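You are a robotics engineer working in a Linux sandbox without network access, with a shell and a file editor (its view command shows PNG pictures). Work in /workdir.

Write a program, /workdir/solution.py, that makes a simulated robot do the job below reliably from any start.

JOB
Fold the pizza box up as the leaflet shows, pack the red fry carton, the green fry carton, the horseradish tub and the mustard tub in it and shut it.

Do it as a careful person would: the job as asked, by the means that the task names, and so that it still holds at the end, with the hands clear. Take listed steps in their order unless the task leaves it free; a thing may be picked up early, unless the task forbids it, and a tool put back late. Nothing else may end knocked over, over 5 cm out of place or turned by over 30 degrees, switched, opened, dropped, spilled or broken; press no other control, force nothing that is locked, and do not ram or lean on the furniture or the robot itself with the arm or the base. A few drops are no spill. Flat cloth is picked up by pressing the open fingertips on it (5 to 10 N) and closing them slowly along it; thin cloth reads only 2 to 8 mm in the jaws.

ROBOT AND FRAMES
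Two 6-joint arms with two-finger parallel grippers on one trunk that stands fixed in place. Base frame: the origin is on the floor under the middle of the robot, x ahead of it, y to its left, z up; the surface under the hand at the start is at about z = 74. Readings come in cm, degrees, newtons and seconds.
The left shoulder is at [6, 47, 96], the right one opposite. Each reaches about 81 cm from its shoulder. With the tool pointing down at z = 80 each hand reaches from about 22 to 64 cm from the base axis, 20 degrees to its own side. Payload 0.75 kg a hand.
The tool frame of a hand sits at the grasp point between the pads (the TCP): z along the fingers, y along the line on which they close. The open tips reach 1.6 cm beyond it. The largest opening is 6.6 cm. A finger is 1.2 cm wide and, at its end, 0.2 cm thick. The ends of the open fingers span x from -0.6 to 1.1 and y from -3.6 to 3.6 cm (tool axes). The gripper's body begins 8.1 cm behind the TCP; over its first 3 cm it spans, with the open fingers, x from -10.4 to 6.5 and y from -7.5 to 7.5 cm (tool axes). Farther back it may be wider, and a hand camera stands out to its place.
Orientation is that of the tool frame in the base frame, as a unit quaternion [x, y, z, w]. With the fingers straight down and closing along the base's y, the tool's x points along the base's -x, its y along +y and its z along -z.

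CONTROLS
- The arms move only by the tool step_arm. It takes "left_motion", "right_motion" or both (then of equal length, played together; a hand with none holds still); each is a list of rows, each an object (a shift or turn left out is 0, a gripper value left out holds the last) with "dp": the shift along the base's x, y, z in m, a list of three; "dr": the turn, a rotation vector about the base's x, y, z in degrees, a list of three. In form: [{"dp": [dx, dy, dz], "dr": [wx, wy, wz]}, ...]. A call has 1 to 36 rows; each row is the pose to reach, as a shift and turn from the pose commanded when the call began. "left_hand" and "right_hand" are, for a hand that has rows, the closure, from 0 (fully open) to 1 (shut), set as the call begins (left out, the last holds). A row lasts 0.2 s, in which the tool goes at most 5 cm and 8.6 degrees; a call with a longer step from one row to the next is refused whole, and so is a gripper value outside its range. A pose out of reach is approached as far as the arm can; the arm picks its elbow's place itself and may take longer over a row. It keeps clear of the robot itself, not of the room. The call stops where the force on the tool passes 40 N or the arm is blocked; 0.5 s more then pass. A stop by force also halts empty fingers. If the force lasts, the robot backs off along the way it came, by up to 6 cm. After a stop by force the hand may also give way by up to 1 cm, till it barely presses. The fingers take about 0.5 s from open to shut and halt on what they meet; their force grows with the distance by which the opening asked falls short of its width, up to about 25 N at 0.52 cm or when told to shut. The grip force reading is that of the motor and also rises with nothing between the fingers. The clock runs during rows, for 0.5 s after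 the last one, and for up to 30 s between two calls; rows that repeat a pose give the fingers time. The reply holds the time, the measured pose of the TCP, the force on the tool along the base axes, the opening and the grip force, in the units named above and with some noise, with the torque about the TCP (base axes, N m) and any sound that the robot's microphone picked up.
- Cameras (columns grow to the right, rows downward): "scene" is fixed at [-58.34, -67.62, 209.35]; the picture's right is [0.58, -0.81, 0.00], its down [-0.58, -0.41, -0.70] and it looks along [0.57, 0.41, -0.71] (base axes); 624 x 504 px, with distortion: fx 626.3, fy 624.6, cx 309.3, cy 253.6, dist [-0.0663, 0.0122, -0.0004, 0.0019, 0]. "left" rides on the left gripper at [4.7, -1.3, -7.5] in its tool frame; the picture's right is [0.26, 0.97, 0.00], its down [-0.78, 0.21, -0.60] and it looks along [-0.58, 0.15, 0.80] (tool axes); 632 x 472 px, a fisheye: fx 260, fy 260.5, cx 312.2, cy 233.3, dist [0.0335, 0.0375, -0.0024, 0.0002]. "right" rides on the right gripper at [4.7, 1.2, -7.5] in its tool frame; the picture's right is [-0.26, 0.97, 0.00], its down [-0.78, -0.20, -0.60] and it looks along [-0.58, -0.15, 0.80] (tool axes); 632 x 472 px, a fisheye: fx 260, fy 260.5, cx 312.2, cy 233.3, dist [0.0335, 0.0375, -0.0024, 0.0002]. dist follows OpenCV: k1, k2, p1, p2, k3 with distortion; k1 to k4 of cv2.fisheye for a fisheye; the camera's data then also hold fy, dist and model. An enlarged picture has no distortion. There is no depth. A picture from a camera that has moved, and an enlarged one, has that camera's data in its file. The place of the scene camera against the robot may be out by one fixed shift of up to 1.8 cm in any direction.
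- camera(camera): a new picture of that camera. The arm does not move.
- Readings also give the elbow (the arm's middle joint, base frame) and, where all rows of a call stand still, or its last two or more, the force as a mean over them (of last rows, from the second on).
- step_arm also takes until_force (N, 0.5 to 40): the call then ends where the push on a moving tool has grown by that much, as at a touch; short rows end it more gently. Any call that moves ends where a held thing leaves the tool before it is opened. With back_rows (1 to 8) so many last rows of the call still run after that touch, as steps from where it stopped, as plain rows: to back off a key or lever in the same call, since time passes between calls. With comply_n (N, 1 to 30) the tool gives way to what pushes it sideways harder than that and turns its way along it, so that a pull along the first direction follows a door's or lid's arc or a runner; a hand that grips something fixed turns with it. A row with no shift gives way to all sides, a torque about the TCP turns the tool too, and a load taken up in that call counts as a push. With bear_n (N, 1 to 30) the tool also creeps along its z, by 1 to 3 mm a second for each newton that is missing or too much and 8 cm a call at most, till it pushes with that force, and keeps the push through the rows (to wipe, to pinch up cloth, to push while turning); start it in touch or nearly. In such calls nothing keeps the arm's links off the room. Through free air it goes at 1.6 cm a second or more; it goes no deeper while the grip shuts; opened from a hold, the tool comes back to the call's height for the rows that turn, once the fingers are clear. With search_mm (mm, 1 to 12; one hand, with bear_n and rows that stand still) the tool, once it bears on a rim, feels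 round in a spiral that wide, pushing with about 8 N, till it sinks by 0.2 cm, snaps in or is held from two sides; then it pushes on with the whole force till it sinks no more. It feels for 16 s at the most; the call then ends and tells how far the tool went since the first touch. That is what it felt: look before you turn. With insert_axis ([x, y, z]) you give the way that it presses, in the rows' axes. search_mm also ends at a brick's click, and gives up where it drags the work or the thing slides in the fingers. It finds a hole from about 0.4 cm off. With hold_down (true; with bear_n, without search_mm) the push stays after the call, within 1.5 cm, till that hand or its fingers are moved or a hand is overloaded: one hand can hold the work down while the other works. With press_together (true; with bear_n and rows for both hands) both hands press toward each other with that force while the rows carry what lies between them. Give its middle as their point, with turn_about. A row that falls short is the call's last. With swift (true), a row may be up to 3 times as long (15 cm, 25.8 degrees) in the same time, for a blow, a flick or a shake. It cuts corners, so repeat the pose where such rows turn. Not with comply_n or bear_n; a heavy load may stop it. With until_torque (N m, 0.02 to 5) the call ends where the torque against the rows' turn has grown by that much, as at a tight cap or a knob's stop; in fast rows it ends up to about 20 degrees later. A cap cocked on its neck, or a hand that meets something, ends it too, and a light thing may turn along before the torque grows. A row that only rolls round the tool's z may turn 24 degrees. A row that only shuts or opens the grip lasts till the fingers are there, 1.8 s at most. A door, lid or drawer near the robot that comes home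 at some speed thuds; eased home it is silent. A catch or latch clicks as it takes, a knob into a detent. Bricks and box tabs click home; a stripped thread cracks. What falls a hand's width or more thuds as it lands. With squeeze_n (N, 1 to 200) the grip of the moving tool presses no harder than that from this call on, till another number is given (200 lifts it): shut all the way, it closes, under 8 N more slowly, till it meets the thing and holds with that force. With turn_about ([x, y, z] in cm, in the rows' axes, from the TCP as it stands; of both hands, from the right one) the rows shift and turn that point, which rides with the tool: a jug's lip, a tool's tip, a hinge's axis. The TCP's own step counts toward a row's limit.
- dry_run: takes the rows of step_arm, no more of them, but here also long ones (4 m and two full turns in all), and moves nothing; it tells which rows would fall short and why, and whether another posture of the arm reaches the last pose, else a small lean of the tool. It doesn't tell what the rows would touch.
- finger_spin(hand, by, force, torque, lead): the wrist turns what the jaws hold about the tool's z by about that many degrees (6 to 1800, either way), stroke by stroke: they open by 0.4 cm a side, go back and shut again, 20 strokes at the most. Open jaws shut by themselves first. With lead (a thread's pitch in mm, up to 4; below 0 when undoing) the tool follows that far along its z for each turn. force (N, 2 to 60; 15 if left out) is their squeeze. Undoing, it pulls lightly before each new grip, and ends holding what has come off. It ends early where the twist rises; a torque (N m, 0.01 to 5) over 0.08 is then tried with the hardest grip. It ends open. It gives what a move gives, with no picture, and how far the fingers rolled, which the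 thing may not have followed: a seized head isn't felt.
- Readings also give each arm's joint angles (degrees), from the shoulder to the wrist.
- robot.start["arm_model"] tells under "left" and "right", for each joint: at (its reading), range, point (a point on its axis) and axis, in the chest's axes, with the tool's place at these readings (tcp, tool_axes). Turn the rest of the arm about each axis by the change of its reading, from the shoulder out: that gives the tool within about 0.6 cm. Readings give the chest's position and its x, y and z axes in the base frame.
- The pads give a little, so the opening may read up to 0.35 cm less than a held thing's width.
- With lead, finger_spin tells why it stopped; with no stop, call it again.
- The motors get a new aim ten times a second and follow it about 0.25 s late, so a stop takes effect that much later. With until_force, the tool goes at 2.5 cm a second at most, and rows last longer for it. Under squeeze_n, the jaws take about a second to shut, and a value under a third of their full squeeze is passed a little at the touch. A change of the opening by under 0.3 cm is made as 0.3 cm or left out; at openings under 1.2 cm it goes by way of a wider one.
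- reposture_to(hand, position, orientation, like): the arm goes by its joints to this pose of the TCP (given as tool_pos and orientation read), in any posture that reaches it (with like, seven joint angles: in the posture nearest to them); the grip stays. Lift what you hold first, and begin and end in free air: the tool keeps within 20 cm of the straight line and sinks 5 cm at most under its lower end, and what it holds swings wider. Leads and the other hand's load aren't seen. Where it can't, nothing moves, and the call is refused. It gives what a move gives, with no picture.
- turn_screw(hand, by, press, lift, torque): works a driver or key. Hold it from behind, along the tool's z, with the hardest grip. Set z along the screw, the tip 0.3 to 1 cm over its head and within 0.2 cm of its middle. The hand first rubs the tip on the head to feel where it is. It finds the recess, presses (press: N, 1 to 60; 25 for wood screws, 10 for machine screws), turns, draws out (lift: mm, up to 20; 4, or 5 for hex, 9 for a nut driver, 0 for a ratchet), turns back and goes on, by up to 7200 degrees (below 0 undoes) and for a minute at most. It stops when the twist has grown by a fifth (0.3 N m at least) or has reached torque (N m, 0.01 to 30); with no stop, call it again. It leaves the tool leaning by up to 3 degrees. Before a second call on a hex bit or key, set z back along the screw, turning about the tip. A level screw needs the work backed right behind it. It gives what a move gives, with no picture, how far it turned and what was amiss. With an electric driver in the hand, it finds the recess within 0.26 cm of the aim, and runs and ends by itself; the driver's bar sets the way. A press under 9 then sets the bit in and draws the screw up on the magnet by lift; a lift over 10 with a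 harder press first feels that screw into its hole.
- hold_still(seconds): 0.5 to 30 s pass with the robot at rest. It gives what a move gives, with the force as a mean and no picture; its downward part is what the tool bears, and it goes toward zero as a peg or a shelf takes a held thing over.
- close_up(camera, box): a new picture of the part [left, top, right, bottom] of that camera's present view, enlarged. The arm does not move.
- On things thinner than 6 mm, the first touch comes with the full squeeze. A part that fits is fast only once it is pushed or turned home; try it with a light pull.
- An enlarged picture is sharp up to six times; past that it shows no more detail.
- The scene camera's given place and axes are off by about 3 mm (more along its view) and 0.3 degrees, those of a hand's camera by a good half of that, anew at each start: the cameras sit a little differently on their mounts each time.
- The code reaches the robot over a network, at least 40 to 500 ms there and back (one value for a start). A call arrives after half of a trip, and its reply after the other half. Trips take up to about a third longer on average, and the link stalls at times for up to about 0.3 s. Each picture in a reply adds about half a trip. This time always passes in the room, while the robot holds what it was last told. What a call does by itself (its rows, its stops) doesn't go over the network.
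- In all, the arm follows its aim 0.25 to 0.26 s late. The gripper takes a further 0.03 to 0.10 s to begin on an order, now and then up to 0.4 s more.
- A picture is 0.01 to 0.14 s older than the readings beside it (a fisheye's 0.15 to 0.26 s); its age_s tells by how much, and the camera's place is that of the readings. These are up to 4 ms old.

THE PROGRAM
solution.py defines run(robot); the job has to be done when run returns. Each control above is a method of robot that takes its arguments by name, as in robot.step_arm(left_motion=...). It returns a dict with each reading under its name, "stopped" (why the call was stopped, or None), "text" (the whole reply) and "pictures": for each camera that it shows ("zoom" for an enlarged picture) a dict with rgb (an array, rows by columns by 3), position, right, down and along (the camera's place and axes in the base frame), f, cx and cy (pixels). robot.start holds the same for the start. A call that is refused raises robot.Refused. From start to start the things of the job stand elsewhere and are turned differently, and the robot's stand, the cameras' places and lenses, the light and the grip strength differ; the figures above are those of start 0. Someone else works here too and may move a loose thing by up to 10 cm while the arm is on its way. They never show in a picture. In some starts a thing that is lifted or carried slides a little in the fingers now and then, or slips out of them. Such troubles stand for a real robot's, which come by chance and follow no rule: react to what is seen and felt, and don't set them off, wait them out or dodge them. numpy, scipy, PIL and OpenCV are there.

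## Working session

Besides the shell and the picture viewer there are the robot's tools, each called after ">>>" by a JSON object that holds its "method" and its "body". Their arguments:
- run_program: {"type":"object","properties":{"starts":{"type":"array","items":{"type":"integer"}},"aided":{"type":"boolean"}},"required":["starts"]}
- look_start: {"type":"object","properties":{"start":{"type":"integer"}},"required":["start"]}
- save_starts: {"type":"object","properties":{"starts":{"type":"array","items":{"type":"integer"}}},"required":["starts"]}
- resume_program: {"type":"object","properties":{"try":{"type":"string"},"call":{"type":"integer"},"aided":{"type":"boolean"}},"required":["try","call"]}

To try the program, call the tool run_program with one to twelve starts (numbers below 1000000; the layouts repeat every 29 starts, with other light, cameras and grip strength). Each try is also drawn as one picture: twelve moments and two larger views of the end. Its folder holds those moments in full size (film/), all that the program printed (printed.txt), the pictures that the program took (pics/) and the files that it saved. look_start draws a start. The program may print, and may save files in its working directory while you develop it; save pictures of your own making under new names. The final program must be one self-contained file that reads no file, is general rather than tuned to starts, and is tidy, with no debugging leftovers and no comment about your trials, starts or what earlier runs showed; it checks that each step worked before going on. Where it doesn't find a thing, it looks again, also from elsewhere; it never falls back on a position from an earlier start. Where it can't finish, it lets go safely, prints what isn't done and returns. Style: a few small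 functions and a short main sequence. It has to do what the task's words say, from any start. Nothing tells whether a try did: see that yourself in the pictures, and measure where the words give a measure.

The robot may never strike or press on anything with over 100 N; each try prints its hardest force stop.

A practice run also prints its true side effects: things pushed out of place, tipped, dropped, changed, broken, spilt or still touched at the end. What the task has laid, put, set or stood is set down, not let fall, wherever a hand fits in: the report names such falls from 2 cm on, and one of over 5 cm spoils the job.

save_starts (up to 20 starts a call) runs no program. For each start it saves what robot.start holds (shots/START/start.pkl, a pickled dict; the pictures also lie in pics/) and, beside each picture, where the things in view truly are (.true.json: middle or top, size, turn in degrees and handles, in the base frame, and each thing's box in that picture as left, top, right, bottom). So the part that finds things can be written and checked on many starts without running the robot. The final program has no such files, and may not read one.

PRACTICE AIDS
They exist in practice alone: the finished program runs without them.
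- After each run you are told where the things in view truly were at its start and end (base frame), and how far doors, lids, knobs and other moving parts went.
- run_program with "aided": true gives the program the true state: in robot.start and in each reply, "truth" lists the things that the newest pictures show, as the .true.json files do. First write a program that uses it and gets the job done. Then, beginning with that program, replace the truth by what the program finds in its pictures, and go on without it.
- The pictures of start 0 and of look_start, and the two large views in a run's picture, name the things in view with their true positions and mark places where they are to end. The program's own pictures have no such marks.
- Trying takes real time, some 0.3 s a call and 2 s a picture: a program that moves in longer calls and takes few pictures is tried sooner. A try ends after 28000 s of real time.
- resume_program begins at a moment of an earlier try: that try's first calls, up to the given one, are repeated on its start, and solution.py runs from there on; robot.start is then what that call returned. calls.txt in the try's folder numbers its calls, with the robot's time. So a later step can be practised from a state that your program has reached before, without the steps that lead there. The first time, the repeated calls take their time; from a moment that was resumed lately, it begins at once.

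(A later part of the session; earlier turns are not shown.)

```bash
cd /workdir/s; cat e_move.py e_survey.py h_main.py i_run.py dev.py x1.py
```

```text
# ---------------------------------------------------------------- choosing postures and getting there

PLATFORM = np.array([(17.5, y, z) for y in range(-56, 57, 3) for z in (79, 83)] + [(8, 0, z) for z in range(84, 140, 3)], float)


def clutter(rig, skip=None):
    return np.concatenate([rig.fixed] + [carry(T, TOPS[name]) for name, T in rig.items.items() if name != skip])


def around(rig, skip=None):
    return np.r_[rig.box.points() if rig.box else np.zeros((0, 3)), clutter(rig, skip)]


def room(rig, arm, q, things, width=None, first=0, alone=False):
    """The least distance of the arm's spheres, from the given one on, to table, things and the other arm."""
    own = arm.spheres(q, width)
    part = own[first:]
    least = min((part[:, 2] - part[:, 3]).min() - TABLE, (cdist(part[:, :3], np.r_[things, PLATFORM]) - part[:, 3:]).min())
    if alone:
        return least
    other = rig.other(arm).spheres()
    return min(least, (cdist(own[:, :3], other[:, :3]) - own[:, 3:] - other[:, 3]).min() - 1)


def trial(arm, poses):
    """The joint readings at a row of poses, or None where the arm cannot follow it with ease."""
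    readings = [arm.solve(poses[0], margin=5)]
    for A, B in zip(poses, poses[1:]):
        q, d = readings[-1], gap(A, B)
        n = 1 + int(np.linalg.norm(d[3:]) / 9)
        for k in range(1, n + 1):
            if q is not None:
                last, q = q, arm.solve(nudge(A, d * k / n), q, 5)
                if q is not None and np.abs(q - last).max() > 45:
                    return None
        readings.append(q)
    return None if readings[-1] is None else np.array(readings)


def choose(rig, arms, options, poses, things, cost=lambda *option: 0, alone=False):
    """The arm and option whose poses are in reach, with room around the hand, and at the least cost."""
    found = []
    for arm, option in product(arms, options):
        readings = trial(arm, poses(*option))
        if readings is not None:
            stretch = max(0, 50 - readings[:, 2].min()) / 10 + max(0, 25 - np.abs(readings[:, 4]).min()) / 5 \
                + max(0, np.abs(readings[:, 5]).max() - 145) / 8
            found.append((cost(*option) + stretch + np.abs(readings[0] - arm.goal).max() / 200, arm, option, readings))
    best = None
    for price, arm, option, readings in sorted(found, key=lambda entry: entry[0]):
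        if best is None or price < best[0]:
            least = min(room(rig, arm, q, things, OPEN, FINGERS, alone) for q in readings)
            price += 3 * max(0, 2 - least)
            if least > 0 and (best is None or price < best[0]):
                best = price, arm, option
    if best is None:
        raise Failed('no posture reaches the work')
    return best[1:]


def joint_path(arm, stops):
    path = []
    for a, b in zip(stops, stops[1:]):
        marks = [arm.tool(a + (b - a) * share) for share in np.linspace(0, 1, 7)]
        steps = np.array([gap(A, B) for A, B in zip(marks, marks[1:])])
        n = int(np.ceil(6 * max(np.linalg.norm(steps[:, :3], axis=1).max() / 3.5, np.linalg.norm(steps[:, 3:], axis=1).max() / 7.2, 0.01)))
        path += [a + (b - a) * k / n for k in range(1, n + 1)]
    return path


def travel(rig, arm, T, grip=None):
    """Goes through free air to T, lifting or drawing in on the way as far as is needed."""
    if arm.adrift:
        rig.resume(arm)
    here, there = arm.tool(arm.goal), arm.solve(T)
    if there is None:
        raise Failed(f'the {arm.name} arm cannot reach {T[:3, 3].round()}')
    width, things = max(arm.width, grip or 0), around(rig)
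    wanted = min(2.5, room(rig, arm, arm.goal, things, width), room(rig, arm, there, things, width)) - 0.3
    best = None
    for up, over, inward in sorted(product((0, 4, 9, 16), (0, 4, 9, 16), (0, 10, 20)), key=sum):
        stops = [arm.solve(shifted(A, Z * lift + inward * unit((arm.shoulder - A[:3, 3]) * (1, 1, 0))), near)
                 for A, lift, near in ((here, up, arm.goal), (T, over, there))]
        if all(q is not None for q in stops):
            path = joint_path(arm, [arm.goal, *stops, there])
            least = min(room(rig, arm, q, things, width) for q in path)
            if best is None or least > best[0]:
                best = least, path
            if least > wanted:
                break
    if best is None or best[0] < min(0, wanted):
        raise Failed(f'the {arm.name} arm has no free way')
    if not rig.play({arm: [(q, np.zeros(3)) for q in best[1]]}, {arm: grip} if width == grip else {}):
        raise Failed(f'the {arm.name} arm was stopped on its way')
    if grip is not None and grip < width:
        rig.move(arm, [T], grip=grip)


def approach(rig, arm, hover, grip, look=None):
    """Goes to a pose over the work, looks at the work from there and corrects the pose."""
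    for _ in range(4):
        travel(rig, arm, hover(), grip)
        look() if look else observe(rig, eyes=[arm])
        if np.linalg.norm(gap(arm.tool(arm.goal), hover())[:3]) < 1:
            return rig.settle(arm, hover())
    raise Failed('the work does not stay in its place')


def lift_off(rig, *arms):
    rig.play({arm: arm.plan([shifted(arm.tool(), height * Z) for height in (0.3, 3)]) for arm in arms})


def park(rig, arm, ahead=27, aside=38):
    T = pose((ahead, -aside * arm.sign, TABLE + 22), np.diag([-1.0, 1, -1]))
    if np.linalg.norm(gap(arm.tool(arm.goal), T)) > 5:
        travel(rig, arm, T, OPEN)


def withdraw(rig):
    """Opens both hands, draws them back from what they touch and parks them."""
    rig.held = None
    for arm in rig.arms:
        T = arm.tool()
        for shift in (3 * Z - 5 * T[:3, 2], 3 * Z, -3 * T[:3, 2]):
            with suppress(Failed, rig.robot.Refused):
                rig.move(arm, [T, T, T, shifted(T, shift)], speed=1.5, grip=OPEN, squeeze_n=200)
                break
    for arm in 2 * rig.arms:
        with suppress(Failed, rig.robot.Refused):
            park(rig, arm)


# ---------------------------------------------------------------- finding everything

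LEAFLET = np.array([(x - 1.5, y, min(2.2 * x, 4.5 * (20 - x))) for x in np.arange(0, 20, 0.8) for y in range(-21, 22, 2)])


def find_blank(rig, views):
    """Searches for the flat blank either way round and keeps the one whose outline the views bear out."""
    image, outlines, found = plan_view(views, 'box', grid()), [np.array(panel[3]) for panel in PANELS.values()], []
    for first in (-90, 90):
        rig.box, rig.scene_error, rig.arms[0].error, rig.arms[1].error = (
            Box(search(image, grid(), outlines, range(first, first + 180, 6))[1]), np.zeros(6), np.zeros(15), np.zeros(15))
        share = fit(rig, views, (4, 3, 2, 1.2, 0.7, 0.4), (3, 3, 6), arms=1, scene=1).mean()
        found.append((share, rig.box, rig.scene_error, rig.arms[0].error, rig.arms[1].error))
    share, rig.box, rig.scene_error, rig.arms[0].error, rig.arms[1].error = max(found, key=lambda entry: entry[0])
    return share > 0.6


def calibrate(rig, views):
    """Looks at the blank from several postures, to learn how arms and cameras differ from their readings."""
    x, y = min(rig.box.place[0] - 6, 38), carry(rig.box.floor, 8 * Y)[1]
    for ahead, aside, up, tilt, yaw in ((0, 17, 12, 0, 65), (1, 15, 10, 30, 0), (3, 18, 11, 0, 100)):
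        for arm in rig.arms:
            axes = turn(arm.sign * np.array([tilt, 0, yaw])) @ np.diag([-1.0, 1, -1])
            across = np.clip(y + 2 - arm.sign * aside - arm.shoulder[1], -43, 43)
            travel(rig, arm, pose((x + ahead, arm.shoulder[1] + across, TABLE + up), axes))
            rig.wait(0.5)
            views.append(hand_view(rig, arm))
    views += overview(rig)
    views.append(close_view(rig, rig.box.points(), 3))
    return fit(rig, views, (2, 1.2, 0.7, 0.4, 0.3), (1, 1, 2), arms=1, scene=1)


def overview(rig, lookout=(27, 38)):
    """Views of the whole table, with the hands out of the way."""
    for arm in rig.arms:
        park(rig, arm, *lookout)
    halves = [close_view(rig, grid((52, 25 * s), (25, 25), 10).reshape(-1, 3), 12) for s in SIGNS]
    return halves + [hand_view(rig, arm) for arm in rig.arms]


def find(rig, name, views, *area):
    """Notes where a thing is, if the views show it in the given area."""
    kind, was = KINDS[name], rig.items.get(name, np.eye(4))
    score, (x, y, yaw) = spot(views, name, grid(*area, height=kind.height))
    found = score > kind.score * (1 if len(views) == 1 else 1.27)
    if found:
        yaw0 = np.degrees(np.arctan2(was[1, 0], was[0, 0]))
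        inside = np.abs(carry(inv(rig.box.floor), (x, y, TABLE))[:2]).max() < 9
        rig.items[name] = standing(x, y, yaw0 + ((yaw - yaw0 + 90) % 180 - 90) * (kind is CARTON), CARD * inside)
    say('find', name, round(score, 2), np.array([x, y, yaw]))
    return found


def find_anywhere(rig, name):
    for lookout in ((27, 38), (40, 45), (38, 18)):
        if find(rig, name, overview(rig, lookout)):
            return
    raise Failed(f'the {name} is not to be seen')


def locate(rig, name, arm):
    """Looks for a thing from the hand that is over it, and further afield if it is not there."""
    views, middle = [hand_view(rig, arm)], rig.items[name][:2, 3]
    if not find(rig, name, views, middle, (10, 10), 0.2):
        views.append(close_view(rig, rig.items[name][None, :3, 3], 20))
        if not find(rig, name, views, middle, (20, 20), 0.4):
            find_anywhere(rig, name)


def chart(rig, views):
    """Notes the table's near edge, and all else that stands about as points to keep clear of."""
    points = grid(step=1)
    table, pale = (plan_view(views, name, points) for name in ('table', 'pale'))
    blank, things = (cKDTree(known[:, :2]).query(points[..., :2])[0] for known in (rig.box.points(), clutter(rig)))
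    unknown = (blank > 1.5) & (things > 3.5)
    rows = np.array([row[35:-15][clear[35:-15]].mean() for row, clear in zip(table[:30], unknown)])
    rig.edge = points[np.argmax(rows[4:] + rows[3:-1] - rows[1:-3] - rows[:-4]) + 2, 0, 0] - 0.5
    taken = (cv2.blur(table, (3, 3)) < -0.5) & unknown & (points[..., 0] > rig.edge + 2)
    foot = np.array(both([(1.5, -21), (1.5, 21)]))
    leaflet = carry(standing(*search(pale, points, [foot], range(-24, 25, 2), (points[..., 0] > 50) & (np.abs(points[..., 1]) < 30))[1]), LEAFLET)
    rig.fixed = np.r_[leaflet, points[taken & (cv2.blur(pale, (3, 3)) < 0.3)][::2] + 3 * Z]
    rig.barred = np.r_[leaflet, points[taken | (points[..., 0] < rig.edge + 1)]][:, :2]


def survey(rig):
    views = [View(rig, rig.scene)] + [View(rig, rig.robot.start['pictures'][arm.name], arm) for arm in rig.arms]
    for _ in range(3):
        if find_blank(rig, views):
            shares = calibrate(rig, views)
            say('shares', shares, [a.error for a in rig.arms], rig.scene_error, rig.box.place)
            if np.median(shares) > 0.6:
                break
        views = overview(rig)
    else:
        raise Failed('the flat box is not to be seen')
    for arm in rig.arms:
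        arm.learnt = arm.error
    for name in KINDS:
        if not find(rig, name, views):
            find_anywhere(rig, name)
    chart(rig, views)


# ---------------------------------------------------------------- the job

def ensure(rig, step, *arguments):
    """Does a step until it is seen or felt to have worked."""
    trouble = 'it did not come right'
    for _ in range(4):
        try:
            done = step(rig, *arguments)
            tell(rig, 'DONE' if done else 'NOT DONE', step.__name__, arguments[-1])
            if done:
                return
        except (Failed, rig.robot.Refused) as error:
            trouble = error
            tell(rig, 'TROUBLE', repr(error)[:150], traced(error))
            withdraw(rig)
            observe(rig, eyes=rig.arms)
    raise Failed(trouble)


def steps(rig):
    """The leaflet's folds in their order, the packing and the shutting."""
    front, back = rig.front, rig.other(rig.front)
    return [*[(clear_away, name) for name in KINDS],
            *[(raise_side, front, ('side', s)) for s in (-front.sign, front.sign)],
            *[(fold_ear, front, ('front ear', s)) for s in (-front.sign, front.sign)],
            (raise_front, front, 'front'), (roll_front, front, 'inner'),
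            *[(push_ear, back, ('back ear', s)) for s in (back.sign, -back.sign)],
            (raise_lid, back, 'back'),
            *[(fold_wing, back, ('wing', s)) for s in (back.sign, -back.sign)],
            (fold_flap, back, 'flap'),
            *[(pack, name) for name in KINDS],
            (shut, back, 'lid')]


def run(robot):
    rig, left = Rig(robot), None
    try:
        survey(rig)
        rig.front, rig.station = nearer(rig, rig.box.floor @ pose(-40 * Y)), stations(rig)[0]
        left = steps(rig)
        while left:
            ensure(rig, *left[0])
            left.pop(0)
    except (Failed, robot.Refused) as error:
        print(f'Stopped: {error}. Not done:', ', '.join(f'{step[0].__name__} {step[-1]}' for step in left) if left else 'the whole job')
    withdraw(rig)
import pickle, os, time
np.set_printoptions(precision=2,suppress=True,linewidth=200)
NAMES={'front':'front wall','top':'wall top','inner':'inner wall','back':'back wall','lid':'lid','flap':'lid flap'}
for _s,_w in ((1,'right'),(-1,'left')):
    NAMES['side',_s]=_w+' side'; NAMES['wing',_s]=_w+' lid wing'; NAMES['front ear',_s]=_w+' front ear'; NAMES['back ear',_s]=_w+' back ear'
SHORT={k:(k if isinstance(k,str) else {'side':'S','wing':'W','front ear':'FE','back ear':'BE'}[k[0]]+'+-'[k[1]<0]) for k in NAMES}
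TRUST=False
def say(*a):
    with open('res.txt','a') as f: print(*a,file=f)
class Spy:
    def __init__(s,robot,truth=None,n=0):
        s.r=robot; s.start=robot.start; s.Refused=robot.Refused; s.truth=truth or {}; s.n=n; s.k=0; s.see(robot.start)
    def see(s,r):
        s.fresh={t['name'].replace('pizza box ',''):t for t in r.get('truth',[])}; s.truth.update(s.fresh)
        for k,p in r.get('pictures',{}).items(): p['file']='%03d_%s'%(s.n*(r is not s.start),k); p['k']=s.k; s.k+=r is not s.start
        if 'clock' in r: s.clock=r['clock']
        if r.get('stopped'): say('STOP',r['stopped'][:110])
        for l in r.get('text','').split('\n'):
            if any(w in l for w in ('sound','click','thud','heard','short','crack')): say('TEXT',l[:200])
        return r
    def __getattr__(s,k):
        def f(**kw):
            s.n+=1; return s.see(getattr(s.r,k)(**kw))
        return f
def truebox(rig):
    t=rig.robot.truth; b=t['pizza box']
    return Box((*b['centre'][:2],b['yaw']),{k:t[v]['now'] for k,v in NAMES.items() if v in t})
def trueitem(rig,name):
    t=rig.robot.truth[name]; was=rig.items.get(name,np.eye(4)); y0=np.degrees(np.arctan2(was[1,0],was[0,0]))
    return standing(*t['centre'][:2],y0+((t['yaw']-y0)%180-90)*(KINDS[name] is CARTON),t['foot_top_z'][0]-TABLE)
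_was={}
def tell(rig,tag,*more):
    if 'pizza box' not in rig.robot.truth: return say(f"[{rig.robot.n} {rig.robot.clock:.0f}s]",tag,*more)
    b=rig.robot.truth['pizza box']; a=truebox(rig).angles
    say(f"[{rig.robot.n} {rig.robot.clock:.0f}s]",tag,*more,'|',*b['centre'],b['yaw'],b['tilt'] or '',*[f"{SHORT[k]}={v:.0f}" for k,v in a.items() if abs(v-_was.get(k,0))>1.5]); _was.update({k:v for k,v in a.items() if abs(v-_was.get(k,0))>1.5})
def tip(arm,H,off=0): return carry(inv(H),carry(arm.tool(),(0.27,off,1.6)))
def state(rig):
    d={k:v for k,v in rig.__dict__.items() if k not in ('robot','arms','box','greys','held','scene','front')}
    d['items']=dict(d['items'])
    return dict(front=rig.front and rig.front.name,rig=d,arms=[dict(a.__dict__) for a in rig.arms],box=rig.box and (rig.box.place,rig.box.angles),greys={k and k.name:v for k,v in rig.greys.items()},
        held=rig.held and (rig.held[0].name,*rig.held[1:]),scene={**rig.scene,'rgb':rig.scene['rgb'].shape},truth=dict(rig.robot.truth),n=rig.robot.n)
def restore(S,robot=None):
    rig=Rig.__new__(Rig); rig.tried=[]; rig.__dict__.update(S['rig']); rig.items=dict(rig.items); rig.robot=robot; rig.arms=[Arm.__new__(Arm),Arm.__new__(Arm)]
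    for a,d in zip(rig.arms,S['arms']): a.__dict__.update(d)
    by={None:None,**{a.name:a for a in rig.arms}}
    rig.box=S['box'] and Box(*S['box']); rig.greys={by[k]:v for k,v in S['greys'].items()}; rig.held=S['held'] and (by[S['held'][0]],*S['held'][1:])
    rig.front=by[S.get('front')]
    rig.scene={**S['scene'],'rgb':np.zeros(S['scene']['rgb'],np.uint8)}
    return rig
def record(rig,kind,views=(),**k):
    with open('rec.pkl','ab') as f: pickle.dump(dict(kind=kind,views=[v.meta for v in views],**k),f)
def save(rig,tag):
    record(rig,'state',tag=tag,state=state(rig))
def records(run):
    out=[]
    with open(f'/workdir/runs/{run}/rec.pkl','rb') as f:
        while f.peek(1): out.append(pickle.load(f))
    return out
def load(robot,run,n):
    S=[r['state'] for r in records(run) if r['kind']=='state' and r['state']['n']==n][-1]
    rig=restore(S,Spy(robot,S['truth'],n))
    if 'left_tool_pos' in robot.start: rig.note(robot.start)
    return rig
_view=View.__init__
def _init(s,rig,picture,arm=None):
    _view(s,rig,picture,arm); s.meta=dict(picture={k:v for k,v in picture.items() if k!='rgb'},arm=arm and arm.name,arms=[(a.q.copy(),a.width) for a in rig.arms])
View.__init__=_init
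_track,_find,_fit,_chart,_ensure=track,find,fit,chart,ensure
def aided(rig): return rig.robot is not None and 'pizza box' in rig.robot.truth
def traced(e):
    import traceback; return [(x.name,x.lineno) for x in traceback.extract_tb(e.__traceback__)][1:]
def track(rig,views,expect,sure):
    S=state(rig)
    if aided(rig): rig.wait(0.5)
    fresh=dict(rig.robot.fresh); record(rig,'track',views,state=S,expect=expect,sure=sure,truth=fresh)
    share=_track(rig,views,expect,sure); box=rig.box
    if 'pizza box' in fresh:
        t=truebox(rig); d=box.place-t.place; d[2]=(d[2]+180)%360-180
        bad=[f"{SHORT[k]} {v:.0f}/{t.angles[k]:.0f}" for k,v in box.angles.items() if NAMES[k] in fresh and abs(v-t.angles[k])>(7 if k in expect or k in ('back','lid') else 14)]
        if bad or np.abs(d/(.4,.4,1.5)).max()>1 or share<.7: say('  seen off',rig.robot.n,d,'%.2f'%share,*bad)
    elif expect or share<.7: say('  seen',box.place,'%.2f'%share,*[f"{SHORT[k]}={box.angles[k]:.0f}" for k in expect])
def find(rig,name,views,*area):
    S=state(rig); ok=_find(rig,name,views,*area)
    if aided(rig) and len(views)<6: rig.wait(0.5)
    record(rig,'find',views,state=S,name=name,area=area,truth=dict(rig.robot.truth),fresh=name in rig.robot.fresh)
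    if aided(rig) and name in rig.robot.truth:
        T=trueitem(rig,name); t=rig.robot.truth[name]
        say('   true',t['centre'],t['tilt'] or '','in box',carry(inv(truebox(rig).floor),T[:3,3]),'off',gap(T,rig.items[name])[[0,1,5]] if ok else None,'' if name in rig.robot.fresh else 'stale')
        if TRUST: rig.items[name]=T; return True
    return ok
def chart(rig,views):
    record(rig,'chart',views,state=state(rig)); rig.edge=20; _chart(rig,views)
def ensure(rig,step,*a):
    save(rig,step.__name__); say('--',rig.robot.n,step.__name__,a[-1]); _ensure(rig,step,*a)
_note=Rig.note
def _logged(rig,reply):
    _note(rig,reply)
    if isinstance(rig.robot,Spy):
        with open('log.txt','a') as f: print(rig.robot.n,reply.get('clock'),*[f"{a.name[0]} {a.tool()[:3,3]} e{gap(a.tool(a.goal),a.tool()).round(1)} F{a.force.round()} w{a.width} |" for a in rig.arms],reply.get('stopped') or '',file=f)
    return reply
Rig.note=_logged
def finish(robot,run,n,first):
    rig=load(robot,run,n)
    for step in steps(rig)[first:]: ensure(rig,*step)
    withdraw(rig)
def peek(rig,arm):
    p=close_view(rig,rig.box.points(),8).picture; rig.look(arm.name); rig.wait(0.5); tell(rig,'peek',p['k'],arm.force.round())
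main=job=run
def run(robot):
    try: main(Spy(robot))
    except Exception as e:
        import traceback; say('ERROR',repr(e)[:200],[(x.name,x.lineno) for x in traceback.extract_tb(e.__traceback__)][1:])
def main(robot):
    rig=load(robot.r,'076_start1',595); step=steps(rig)[-1]; arm=step[1]; helper=rig.other(arm)
    hold(rig, helper, (0, -9.55, 5.6), 0 * Y, 10, [{'back': 90, 'lid': angle} for angle in (35, 45, 55, 65)], [270])
    path=lower_lid(rig,arm); rig.held=None
    rig.move(helper, [shifted(helper.tool(), along_axes(rig.box.floor, shift)) for shift in ((0, 0, 0.6), (0, -8, 2))])
    rig.move(arm,path[:3],speed=0.5,rest=25); tell(rig,'untucked')
    rig.move(arm, [shifted(path[2], along_axes(rig.box.floor, shift)) for shift in ((0, 0.3, 0.5), (0, 8, 16))])
    park(rig, arm); rig.box = rig.box.bent({'flap': 86})
    box = observe(rig, {'back': 88, 'lid': 93}, [helper]); tell(rig,'failed',box.angles['back'],box.angles['lid']); peek(rig,helper)
    ensure(rig,*step); withdraw(rig); peek(rig,rig.front)
```

```bash
cd /workdir/s; cat f_fold.py
```

```text
# ---------------------------------------------------------------- holding and sliding

def release(rig):
    if rig.held:
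        lift_off(rig, rig.held[0])
        rig.held = None


def hold(rig, arm, spot, away, press, coming=({},), bearings=range(0, 360, 15)):
    """Presses the box down at a spot, the hand as far towards away (box axes) as can be and clear of the coming folds."""
    def at(bearing, lean, flip, height=0.0):
        return rig.box.floor @ leaning(np.add(spot, height * Z), bearing, lean, flip)

    def cost(bearing, lean, flip):
        return lean / 15 - (carry(inv(rig.box.floor) @ at(bearing, lean, flip), PALM[:, :3]) @ away - PALM[:, 3]).min() / 2

    if rig.held and rig.held[:2] == (arm, spot) and arm.push.any():
        return
    release(rig)
    drag(rig, 1.8)
    things = np.concatenate([clutter(rig)] + [rig.box.bent(angles).points() for angles in coming])
    _, option = choose(rig, [arm], list(product(bearings, (15, 25, 35, 45, 55), SIGNS)), lambda *o: [at(*o), at(*o, 7)], things, cost, alone=True)
    say('hold', option)
    if room(rig, arm, arm.solve(at(*option, 2.1)), things, OPEN, FINGERS) < 0.5:
        park(rig, rig.other(arm))
    approach(rig, arm, lambda: at(*option, 2.1), OPEN)
    rig.move(arm, [at(*option, 0.5), (at(*option), -Z * press)], speed=1)
    rig.held = arm, spot, away, press, coming, bearings


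def steady(rig):
    """A stop of either arm takes the push off the holding hand; this puts it back."""
    if rig.held:
        hold(rig, *rig.held)


def slide(rig, spots, where, goal, width, press, look=None):
    """Slides a thing over the table to the frame goal, each of the given arms pressing on one of its spots."""
    def at(spot, bearing, lean, flip, share=0.0, height=0.0):
        return nudge(where(), gap(where(), goal) * share) @ leaning(spot + height * Z, bearing, lean, flip)

    def way(option):
        pull = at(*option, 1)[:3, 3] - at(*option)[:3, 3]
        pull = 0.4 * press * pull / max(1, np.linalg.norm(pull)) - press * Z
        return [at(*option, 0, 1.3), at(*option, 0, 0.5)] + [(at(*option), -press * Z * k / 3) for k in (1, 2, 3)] + [
            (at(*option, share), pull) for share in np.linspace(0, 1, count)]

    chosen, first = {}, where()
    for arm in spots:
        options = product(spots[arm], range(0, 360, 15), (0, 15, 30) if width == OPEN else (20, 30, 38, 45, 50), SIGNS)
        _, chosen[arm] = choose(rig, [arm], list(options), lambda *o: [at(*o, 0, 3), at(*o), at(*o, 1), at(*o, 1, 3)], around(rig),
                                lambda spot, bearing, lean, flip: lean / 10 + np.linalg.norm(spot - spots[arm][0]) / 8, alone=True)
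        say('slide', arm.name, chosen[arm])
        approach(rig, arm, lambda: at(*chosen[arm], 0, 2.1), width, look)
        if np.linalg.norm(gap(first, where())[:3]) > 1.5:
            return False
    count = 3 + int(max(np.linalg.norm(gap(at(*option), at(*option, 1))[:3]) for option in chosen.values()))
    rig.play({arm: arm.plan(way(option), 9, 20) for arm, option in chosen.items()}, rest=2)
    lift_off(rig, *chosen)
    return True


def drag(rig, slack=1.2):
    """Brings the box to its station; while the lid lies flat, a second hand on it turns the box as well."""
    flat, front = max(rig.box.angles['side', s] for s in SIGNS) < 10, rig.front
    spots = {front: [y * Y + 0.4 * Z for y in ((-4, 2, -12, -18) if flat else (0, 4, -3, -5))
                     if cdist(carry(rig.box.floor, [y * Y]), clutter(rig)).min() > 4]}
    if rig.box.angles['back'] < 10:
        spots[rig.other(front)] = [y * Y + 0.4 * Z for y in (27, 30, 22)]
    for slack in (slack, 1.2, 1.5, 1.8, 1.8, 1.8, 1.8):
        goal = standing(*rig.station[:2], rig.station[2] if len(spots) > 1 else rig.box.place[2])
        off = gap(rig.box.floor, goal)
        if not spots[front] or np.linalg.norm(off[:3]) < slack and abs(off[5]) < 3 * slack:
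            return
        release(rig)
        park(rig, rig.other(front))
        if slide(rig, spots, lambda: rig.box.floor, goal, OPEN, 8):
            rig.box = Box(rig.box.place + 0.85 * off[[0, 1, 5]], rig.box.angles)
            observe(rig, eyes=list(spots))
            tell(rig, 'dragged')
    raise Failed('the box does not slide')


# ---------------------------------------------------------------- folding

def prying(H, inset, flip, tilt, level, width=OPEN, height=CARD / 2):
    return astride(H, np.array([-inset, 0, height]), level, -width / 2, flip, tilt)


def pry(rig, arm, name, length, lifted, inset, along, flip, tilt):
    """Lifts a flat panel: one fingertip bears on the card behind its crease, the other takes the edge, and the hand rocks back."""
    for level in (88, 88, 87.3, 88.7) * 2:
        def at(*more):
            return prying(rig.box.crease(name, along), inset, flip, tilt, *more)

        def rocking(rise, width, press):
            return at(level + rise, width), along_axes(rig.box.crease(name), (-3, 0, -press))

        approach(rig, arm, lambda: at(level, OPEN, 1.5), OPEN)
        held = rig.move(arm, [at(level, OPEN, 0.5), (at(level), -19 * Z)], speed=1)
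        held = held and rig.move(arm, [rocking(0, length + inset - 0.15, 19)], grip=length - 1.2, squeeze_n=11, rest=6)
        tell(rig, 'taken', arm.width)
        for rises in ((1, 2, 4, 6, 8, 10, 12, 15, 18, 21), range(24, 43, 3)):
            press = 18 if rises[0] == 1 or np.linalg.norm(arm.force) < 27 else 11
            held = held and rig.move(arm, [rocking(rise, arm.width, press) for rise in rises]) and arm.width > length - 1.0
        if held:
            rig.move(arm, [rocking(rise, arm.width, 7) for rise in (38, 33, 28)])
            rig.move(arm, [at(level + 24, OPEN, 0.6), at(level, OPEN, 0.7), at(level, OPEN, 3)], grip=OPEN, squeeze_n=200)
        else:
            rig.move(arm, [shifted(arm.tool(), 3 * Z)], grip=OPEN, squeeze_n=200)
        observe(rig, lifted if held else {}, [arm], sure=True)
        steady(rig)
        tell(rig, 'pried', held)
        if held:
            return
    raise Failed('a panel would not come off the table')


def raise_side(rig, arm, name):
    """Pries a side wall off the table and pushes it so far over that it springs back to upright."""
    inset, s = 6 - WALL, name[1]
    hold(rig, rig.other(arm), (-2.2 * s, 5.5, 0.4), Y, 15, [{('side', 1): 90, ('side', -1): 90}])

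    def at(along, flip, tilt, tip):
        return astride(rig.box.crease(name, along), tip, np.interp(tip[2], (0, 3), (88.5, 90)), OPEN / 2, flip, tilt)

    def poses(along, flip, tilt):
        return [prying(rig.box.crease(name, along), inset, flip, tilt, level) for level in (130, 88.5)] + [at(along, flip, tilt, arc(WALL, a)) for a in (90, 150)]

    def pushing(angle):
        tip = arc(WALL, angle) - (0.06, 0, 1.3 - angle / 200) if angle < 90 else arc(WALL - 0.8, angle) + arc(CARD / 2, angle - 90)
        across = np.interp(angle, (20, 90, 130), (2, 4, 6))
        inward = 1 + across * np.tan(np.radians(60 - angle)) if angle < 60 else 0
        return at(*option, tip), along_axes(rig.box.crease(name), arc(across, angle + 90) - arc(inward, angle))

    _, option = choose(rig, [arm], list(product((-3 * s, -5 * s, -7 * s), SIGNS, range(-25, 26, 5))), poses, around(rig),
                       lambda along, flip, tilt: abs(tilt) / 5 + abs(along) / 2)
    say('panel', name, option)
    if rig.box.angles[name] < 12:
        pry(rig, arm, name, WALL, {name: 22}, inset, *option)
    travel(rig, arm, at(*option, np.array([WALL + 0.4, 0, 2.8])), OPEN)
    rig.settle(arm, at(*option, np.array([WALL + 0.4, 0, 2.8])))
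    rig.move(arm, [at(*option, np.array([WALL + 0.3, 0, 0.4]))], speed=1)
    if rig.move(arm, [pushing(angle) for angle in np.linspace(19, 150, 20)], speed=1, rest=1):
        rig.insist(arm, -Z)
        tell(rig, 'top', arm.force.round(), arm.push)
        rig.wait(15)
    rig.move(arm, [at(*option, arc(WALL - 0.7, angle)) for angle in np.linspace(130, 75, 5)] + [at(*option, np.array([1.5, 0, 7]))], speed=1.5)
    if observe(rig, {name: 88}, [arm]).angles[name] < 65:
        return False
    observe(rig, {(ear, s): -20 for ear in ('front ear', 'back ear')}, [arm], sure=True)
    return True


def fold_ear(rig, arm, name):
    """Takes a front ear from above and turns it so far that it springs back square to its wall."""
    hold(rig, rig.other(arm), (0, 5.5, 0.4), Y, 15)
    side = PANELS[name][0]
    end = np.sign(rig.box.bent({side: 90}).crease(name)[2, 1])

    def at(flip, angle, box=None):
        H = (box or rig.box.bent({side: 90})).crease(name, 3.2 * end)
        return slanting(H, arc(3.4, angle), angle, 0, end, flip)

    def over():
        return pose(at(flip, rig.box.angles[name], rig.box)[:3, 3], at(flip, 20)[:3, :3])

    _, (flip,) = choose(rig, [arm], [(1,), (-1,)], lambda flip: [at(flip, a) for a in (20, 60, 100, 157)], around(rig))
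    approach(rig, arm, lambda: shifted(over(), 3 * Z), 4.5)
    rig.move(arm, [over(), at(flip, 20)], speed=1.5)
    rig.move(arm, [at(flip, 20)], grip=0, squeeze_n=10, rest=5)
    rig.move(arm, [at(flip, a) for a in np.linspace(20, 157, 24)[1:]], spin=6.5, rest=6)
    rig.wait(5)
    pinched = arm.width > 0.1
    tell(rig, 'ear top', arm.width)
    rig.move(arm, [at(flip, a) for a in np.linspace(157, 90, 12)[1:]], spin=6.5)
    rig.move(arm, [shifted(at(flip, 90), up * Z) for up in (0, 0, 0, 4)], grip=2.5, squeeze_n=200)
    return observe(rig, {name: 89 if pinched else 20}, [arm], pinched).angles[name] > 65


def rolled(front, fold, radius=3.5):
    """A point on the inner wall's outer face and the way to push it, in the front crease's frame, for a fold of up to 180 over the wall's top."""
    box = Box((0, 0, 0), {'front': front, 'top': min(fold, 90), 'inner': max(0, fold - 90)})
    tip = arc(radius, box.angles['inner']) + arc(CARD / 2, box.angles['inner'] - 90)
    return carry(inv(box.crease('front')) @ box.crease('inner'), tip), arc(1, front + fold + 90)


def raise_front(rig, arm, name):
    """Pries the front's end off the table, gets under it and pushes the wall up and its top over."""
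    hold(rig, rig.other(arm), (0, 5.5, 0.4), Y, 15)
    way = [(np.array([11.9, 0, 3]), 0 * Z, 85), (np.array([11.6, 0, 0.6]), 0 * Z, 65), (np.array([9.9, 0, 0.6]), 0 * Z, 58)]
    way += [(*rolled(front, 22, np.interp(front, (20, 70), (3.5, 2))), max(58, front)) for front in np.linspace(20, 90, 8)]
    way += [(*rolled(90, fold, 2), 90) for fold in np.linspace(22, 95, 6)[1:]]

    def poses(flip, tilt):
        return [astride(rig.box.crease(name), tip, elevation, OPEN / 2, flip, tilt) for tip, _, elevation in way]

    _, option = choose(rig, [arm], list(product(SIGNS, range(-20, 21, 10))), lambda *o: poses(*o)[::2], around(rig), lambda flip, tilt: abs(tilt) / 10)
    say('sweep', option)
    if rig.box.frames['inner'][2, 2] > np.cos(np.radians(12)):
        pry(rig, arm, 'top', 5.89, {'inner': 14}, 0.2, 0, *option)
    first, *path = poses(*option)
    travel(rig, arm, first, OPEN)
    rig.settle(arm, first)
    pushes = [along_axes(rig.box.crease(name), (2 if k < 10 else 8) * push) for k, (_, push, _) in enumerate(way[1:])]
    rig.move(arm, list(zip(path, pushes)), speed=1.2, rest=6)
    tell(rig, 'sweep', arm.force.round())
    rig.move(arm, path[:9:-1] + [shifted(path[10], 3 * Z)], speed=1.5)
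    return observe(rig, {name: 47, 'top': 39, 'inner': 16}, [arm]).angles[name] > 30


def roll_front(rig, arm, name):
    """Folds the inner wall down between the fingers, squeezes the double wall and draws it down till the tabs click."""
    hold(rig, rig.other(arm), (0, 5.5, 0.4), Y, 15)

    def at(flip, tip, width, push=0, elevation=90):
        return astride(rig.box.crease('front'), np.array(tip, float), elevation, -width / 2, flip), -push * Z

    _, (flip,) = choose(rig, [arm], [(1,), (-1,)], lambda flip: [at(flip, tip, OPEN)[0] for tip in ((5, 0, 8), (-4, 0, 6), (-4, 0, 1))], clutter(rig))
    approach(rig, arm, lambda: at(flip, rolled(50, 50)[0] + 3 * X, OPEN)[0], OPEN)
    folded = (rig.move(arm, [at(flip, rolled(a, a)[0], OPEN, 3 * (a > 70), 105 - 0.3 * a) for a in np.linspace(50, 90, 6)], speed=1.5)
              and rig.move(arm, [at(flip, rolled(90, 100)[0], 4.6, 3, 78)], grip=4.6, speed=0.5)
              and rig.move(arm, [at(flip, (-3.9, 0, 3), 4.4, 5)], speed=0.7)
              and rig.move(arm, [at(flip, (-1.6, 0, 0.6), 2, 8), at(flip, (-0.8, 0, 0.8), 1, 3)], speed=0.6, grip=0, squeeze_n=14, rest=2))
    tell(rig, 'closed', arm.width, arm.force.round())
    rig.clicks = 0
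    for squeeze in (9, 13, 17):
        if not folded or arm.width < 0.5:
            raise Failed('the inner wall would not fold down between the fingers')
        for push in (0, -5, 5, -5, 0):
            rig.move(arm, [at(flip, (-arm.width, 0, 1), arm.width + 0.15, push)], grip=0, squeeze_n=200, rest=2)
            tell(rig, 'squeezed', arm.width, arm.force.round())
            if arm.width < 0.95:
                break
        for push in range(16, 45, 7):
            if not rig.clicks and arm.width > 0.5 and arm.force[2] < 28 and arm.tool()[2, 3] > TABLE + 2:
                rig.move(arm, [at(flip, (-0.85, 0, 0.5), 1, push)], grip=0, squeeze_n=squeeze, rest=1)
                tell(rig, 'pushed', push, arm.width, arm.force.round())
        rig.move(arm, [at(flip, (-0.85, 0, 0.5), 1)])
        if rig.clicks:
            break
        rig.move(arm, [at(flip, (-1.2, 0, 1.2), 1.7)], grip=1.7, squeeze_n=200, rest=1)
    T = at(flip, (-0.85, 0, 0.8), 1)[0]
    rig.move(arm, [T, T, T, shifted(T, 6 * Z)], grip=4 if rig.clicks else OPEN, squeeze_n=200)
    if rig.clicks:
        locked = {'front': 89.5, 'top': 81.5, 'inner': 98, **{(part, s): 90 for part in ('side', 'front ear') for s in SIGNS}}
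        rig.box = rig.box.bent(locked)
    observe(rig, {} if rig.clicks else {'front': 60, 'top': 55, 'inner': 55}, [arm])
    return rig.clicks > 0


def push_ear(rig, arm, name):
    """Pushes a back ear round with the shut fingers, far enough that it stays square to its wall."""
    hold(rig, rig.other(arm), (0, -1, 0.4), -Y, 15)
    start = rig.box.angles[name] - 22

    def at(bearing, lean, flip, angle):
        H = rig.box.crease(name, 4.3 * np.sign(rig.box.crease(name)[2, 1]))
        T, normal = leaning(carry(H, arc(4, angle)), bearing, lean, flip), along_axes(H, arc(1, angle + 90))
        thickness = CARD / 2 + np.abs(normal @ T[:3, :3]) @ (0.6, 0.35, 0.7)
        return shifted(T, 0.8 * T[:3, 2] - thickness * normal), 2 * normal * (angle > start)

    _, option = choose(rig, [arm], list(product(range(0, 360, 30), (0, 10, 20, 30, 40, 50), SIGNS)), lambda *o: [at(*o, a)[0] for a in (start, 60, 157)],
                       around(rig), lambda bearing, lean, flip: lean / 12)
    say('ear', option)
    approach(rig, arm, lambda: shifted(at(*option, start)[0], 2.5 * Z), 0)
    rig.move(arm, [at(*option, a) for a in np.linspace(start, 157, 16)], speed=1.2, rest=20)
    tell(rig, 'ear top')
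    rig.move(arm, [at(*option, a)[0] for a in (135, 112, 90, 70)] + [shifted(at(*option, 70)[0], 3 * Z)], speed=1.5)
    return observe(rig, {name: 96}, [arm]).angles[name] > 65


def raise_lid(rig, arm, name):
    """Pries the flap off the table, gets under the lid and pushes the back wall up."""
    hold(rig, rig.other(arm), (0, -1, 0.4), -Y, 15)
    way = [(np.array([28.9, 0, 3]), 85), (np.array([28.6, 0, 0.5]), 65), (np.array([26.0, 0, 0.5]), 50)]
    way += [(arc(25.7, angle), 50) for angle in (*np.linspace(5, 104, 12), 90, 75, 60)] + [(arc(30, 52), 50)]

    def poses(flip, tilt):
        return [astride(rig.box.crease(name), tip, elevation, OPEN / 2, flip, tilt) for tip, elevation in way]

    if rig.box.frames['flap'][2, 2] > np.cos(np.radians(12)):
        _, option = choose(rig, [arm], list(product((0, -3, 3), SIGNS, range(-20, 21, 10))),
                           lambda along, *o: [prying(rig.box.crease('flap', along), 1.3, *o, level) for level in (130, 88.5)],
                           around(rig), lambda along, flip, tilt: abs(along) / 2 + abs(tilt) / 10)
        say('lid pry', option)
        pry(rig, arm, 'flap', 4.51, {'flap': 23}, 1.3, *option)
    _, option = choose(rig, [arm], list(product(SIGNS, range(-40, 41, 10))), lambda *o: poses(*o)[::2], clutter(rig), lambda flip, tilt: abs(tilt) / 10)
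    say('lid sweep', option)
    first, *path = poses(*option)
    travel(rig, arm, first, OPEN)
    rig.settle(arm, first)
    rig.move(arm, path[:14], speed=1.5)
    rig.wait(10)
    rig.move(arm, path[14:])
    return observe(rig, {name: 34}, [arm]).frames['lid'][2, 2] < np.cos(np.radians(20))


def bend(rig, arm, name, alongs, end, tilts, top):
    """Takes a panel that stands free by its faces and rolls it round its crease; tells whether it stayed in the jaws."""
    start = rig.box.angles[name]

    def at(flip, tilt, along, angle, out=0.0):
        return slanting(rig.box.crease(name), arc(3 - tilt / 150, angle, along), angle, tilt, end, flip, 0, out)

    _, option = choose(rig, [arm], list(product(SIGNS, tilts, alongs)), lambda *o: [at(*o, start, 4)] + [at(*o, a) for a in np.linspace(start, top, 4)],
                       clutter(rig), lambda flip, tilt, along: abs(tilt - tilts[0]) / 10 + abs(along - alongs[0]) / 3)
    say('bend', name, option)
    approach(rig, arm, lambda: at(*option, start, 4), OPEN)
    rig.move(arm, [at(*option, start)], speed=1.5)
    rig.move(arm, [at(*option, start)], grip=0, squeeze_n=200, rest=2)
    tell(rig, 'pinched', arm.width)
    rig.move(arm, [at(*option, a) for a in np.linspace(start, top, 20)[1:]], spin=7, rest=15)
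    tell(rig, 'rolled', arm.width, arm.force.round())
    pinched = arm.width > 0.1
    rig.move(arm, [at(*option, a) for a in np.linspace(top, 75, 8)[1:]], spin=7)
    rig.move(arm, [at(*option, 75, out) for out in (0, 0, 0, 4.5)], grip=2.5)
    return pinched


def crimp(rig, arm, name):
    """Bites a bent wing flat against the lid, so that it stays square when it is let go; tells whether both were in the jaws."""
    def at(flip, tilt, angle, width, inset, lift=2.0, out=0.0):
        return slanting(rig.box.crease(name, 6 * name[1]), np.array([-inset, 0, lift]), angle, -tilt, name[1], flip, width / 2, out)

    def poses(*option):
        return [at(*option, *stop) for stop in ((135, 5.4, 1.3, -1.7, 6), (135, 5.4, 1.3, -1.7), (135, 5.4, 1.4, -0.5), (157, 3.7, 3.3, -0.5))]

    def cost(flip, tilt):
        camera_under_flap = flip == name[1] == arm.sign and tilt > 15
        return 3 * (camera_under_flap + rig.tried.count((name, (flip, tilt))))

    _, option = choose(rig, [arm], list(product(SIGNS, (35, 25, 15, 5, 0))), poses,
                       np.r_[clutter(rig), carry(rig.box.frames['flap'], SHEETS['flap'])], cost)
    rig.tried.append((name, option))
    say('crimp', name, option)
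    approach(rig, arm, lambda: at(*option, 135, 5.4, 1.3, -1.7, 6), 5.4)
    rig.move(arm, [at(*option, 135, 5.4, 1.3, -1.7), at(*option, 135, 5.4, 1.4)], speed=1.5)
    for angle, width, inset in ((145, 4.6, 2.3), (155, 3.8, 3.4)):
        rig.move(arm, [at(*option, angle, width, inset)], grip=width, speed=0.6, rest=1)
        tell(rig, 'biting')
    rig.move(arm, [at(*option, 167, 1, 3.4)], grip=0, speed=0.4, rest=15)
    tell(rig, 'shut', arm.width, arm.force.round())
    bitten = 0.35 < arm.width < 1.3
    rig.move(arm, [at(*option, 155, OPEN, 2.3, -0.8, out) for out in (0, 0, 6)], grip=OPEN, speed=1.5)
    return bitten


def fold_wing(rig, arm, name):
    hold(rig, rig.other(arm), (0, 5, 0.4), -0.3 * Y, 20)
    if rig.box.angles[name] < 55:
        felt = bend(rig, arm, name, (4.6 * name[1],), name[1], (20, 10, 30, 0), 128)
        observe(rig, {name: 70 if felt else 30, 'flap': 0}, [arm], felt)
        steady(rig)
        tell(rig, 'bent')
    if rig.box.angles[name] < 55:
        return False
    felt = crimp(rig, arm, name)
    return observe(rig, {name: 98 if felt else 72}, [arm], sure=True).angles[name] > 85 and felt


def fold_flap(rig, arm, name):
    """The flap is left springy: pressing on the front wall, it is what keeps the box shut."""
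    hold(rig, rig.other(arm), (0, -1, 0.4), -Y, 15)
    felt = bend(rig, arm, name, (0, -2 * arm.sign, -4 * arm.sign), -arm.sign, (70, 80, 75, 65, 60, 90), 116)
    return observe(rig, {name: 64 if felt else 20}, [arm], felt).angles[name] > 50


def lid_way(back, lid):
    """Fingertip, elevation, its offset and the grip for the stops that take the lid from the given angles down onto the box.
    A fresh lid crease is stiff and carries the back wall up with it; once it has been bent, the wall is raised by itself."""
    def on_lid(back, lid, radius, off=0.3, width=OPEN):
        tip = arc(5.31, back) + arc(radius, back + lid) + arc(off, back + lid - 90)
        return tip, max(25, np.degrees(np.arcsin(np.clip(-tip[0] / OPEN, 0, 1)))), -width / 2, width

    if lid < 15:
        way = [on_lid(back, lid, 20, 5, 0), on_lid(back, lid, 16.5, 2.5, 0)]
        way += [on_lid(angle, lid, radius, 0.8, 0) for angle, radius in np.linspace((back, 16.5), (70, 13), 5)]
        way += [on_lid(70, 0, 8, 0.8, 0), on_lid(76, 0, 10), on_lid(76, 0, 5.9)] + [on_lid(90, angle, 5.9) for angle in (0, 12, 25, 35)]
    else:
        way = [(np.array([x, 0, z]), 45, 0, 0) for x, z in ((13, 3), (9, 0.6), (4.3, 0.6))]
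        way += [(arc(4.4, angle) + arc(0.4, angle - 90), 45, 0, 0) for angle in range(30, 91, 20)]
        way += [(arc(4.4, 89), 37, width / 2, width) for width in (1.5, 3.2, 4.9)]
    return way + [on_lid(90, angle, 5.9) for angle in (45, 58, 72, 83, 89, 94)]


def lower_lid(rig, arm):
    """Pushes the lid over with one finger while the other comes to back the box; gives the poses that go on to shut it."""
    way = lid_way(rig.box.angles['back'], rig.box.angles['lid'])

    def poses(flip, tilt):
        return [astride(rig.box.crease('back'), *stop[:3], flip, tilt) for stop in way]

    _, option = choose(rig, [arm], list(product(SIGNS, range(-40, 41, 10))), poses, clutter(rig), lambda flip, tilt: abs(tilt) / 10)
    say('shut', option)
    approach(rig, arm, lambda: poses(*option)[0], 0)
    path = poses(*option)
    for T, stop in zip(path[1:-4], way[1:]):
        if not rig.move(arm, [T], speed=1.2, grip=stop[3], rest=1):
            raise Failed('the lid does not come over')
        tell(rig, 'lid', arm.force.round(), rig.other(arm).force.round())
    return path[-4:]


def shut(rig, arm, name):
    """Lowers the lid with one hand while the other tucks the flap in behind the front wall."""
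    helper = rig.other(arm)
    hold(rig, helper, (0, -9.55, 5.6), 0 * Y, 10, [{'back': 90, name: angle} for angle in (35, 45, 55, 65)], [270])
    low, lower, deeper, home = lower_lid(rig, arm)
    rig.held = None
    rig.move(helper, [shifted(helper.tool(), along_axes(rig.box.floor, shift)) for shift in ((0, 0, 0.6), (0, -6, 2))])
    rig.move(arm, [low], speed=0.5, rest=1)
    box = observe(rig, {'back': 90, name: 67}, [helper], sure=True)
    tell(rig, 'let go')
    hinge = np.array([-19.3, 0, 5.31])
    touch = carry(inv(box.crease('front')) @ box.crease('flap'), arc(3.7, box.angles['flap']))
    slope = np.degrees(np.arctan2(*(touch - hinge)[::-2])) - 0.5
    stops = [touch + (2, 0, 0.7), touch + (0.5, 0, 0.2)]
    stops += [hinge + arc(*polar) for polar in ((17, slope), (17, 4), (17.1, 1.2), (17.9, 2.2), (20, 4), (25, 9))]

    def tucking(flip, tilt):
        return [astride(box.crease('front'), tip, 25, 0, flip, tilt) for tip in stops]

    _, option = choose(rig, [helper], list(product(SIGNS, range(-40, 41, 10))), tucking, clutter(rig), lambda flip, tilt: abs(tilt) / 10)
    say('tuck', option)
    first, *tuck = tucking(*option)
    travel(rig, helper, first, 0)
    rig.settle(helper, first)
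    rig.move(helper, tuck[:2], speed=0.5, rest=2)
    tell(rig, 'tucking', helper.force.round())
    rig.play({helper: helper.plan(tuck[2:4], 0.5), arm: arm.plan([lower], 0.15)}, rest=2)
    tell(rig, 'tucking', helper.force.round())
    rig.play({helper: helper.plan(tuck[4:5], 0.2), arm: arm.plan([(deeper, -3 * Z)], 0.2)}, rest=2)
    tell(rig, 'tucking', helper.force.round())
    rig.move(helper, tuck[5:], speed=1)
    rig.move(arm, [(home, -8 * Z)], speed=0.4, rest=25)
    tell(rig, 'tucking', helper.force.round())
    rig.move(arm, [shifted(home, along_axes(box.floor, shift)) for shift in ((0, 0.3, 0.5), (0, 8, 16))])
    park(rig, arm)
    rig.box = rig.box.bent({'flap': 86})
    box = observe(rig, {'back': 88, name: 93}, [helper])
    return box.angles['back'] + box.angles[name] > 176
```

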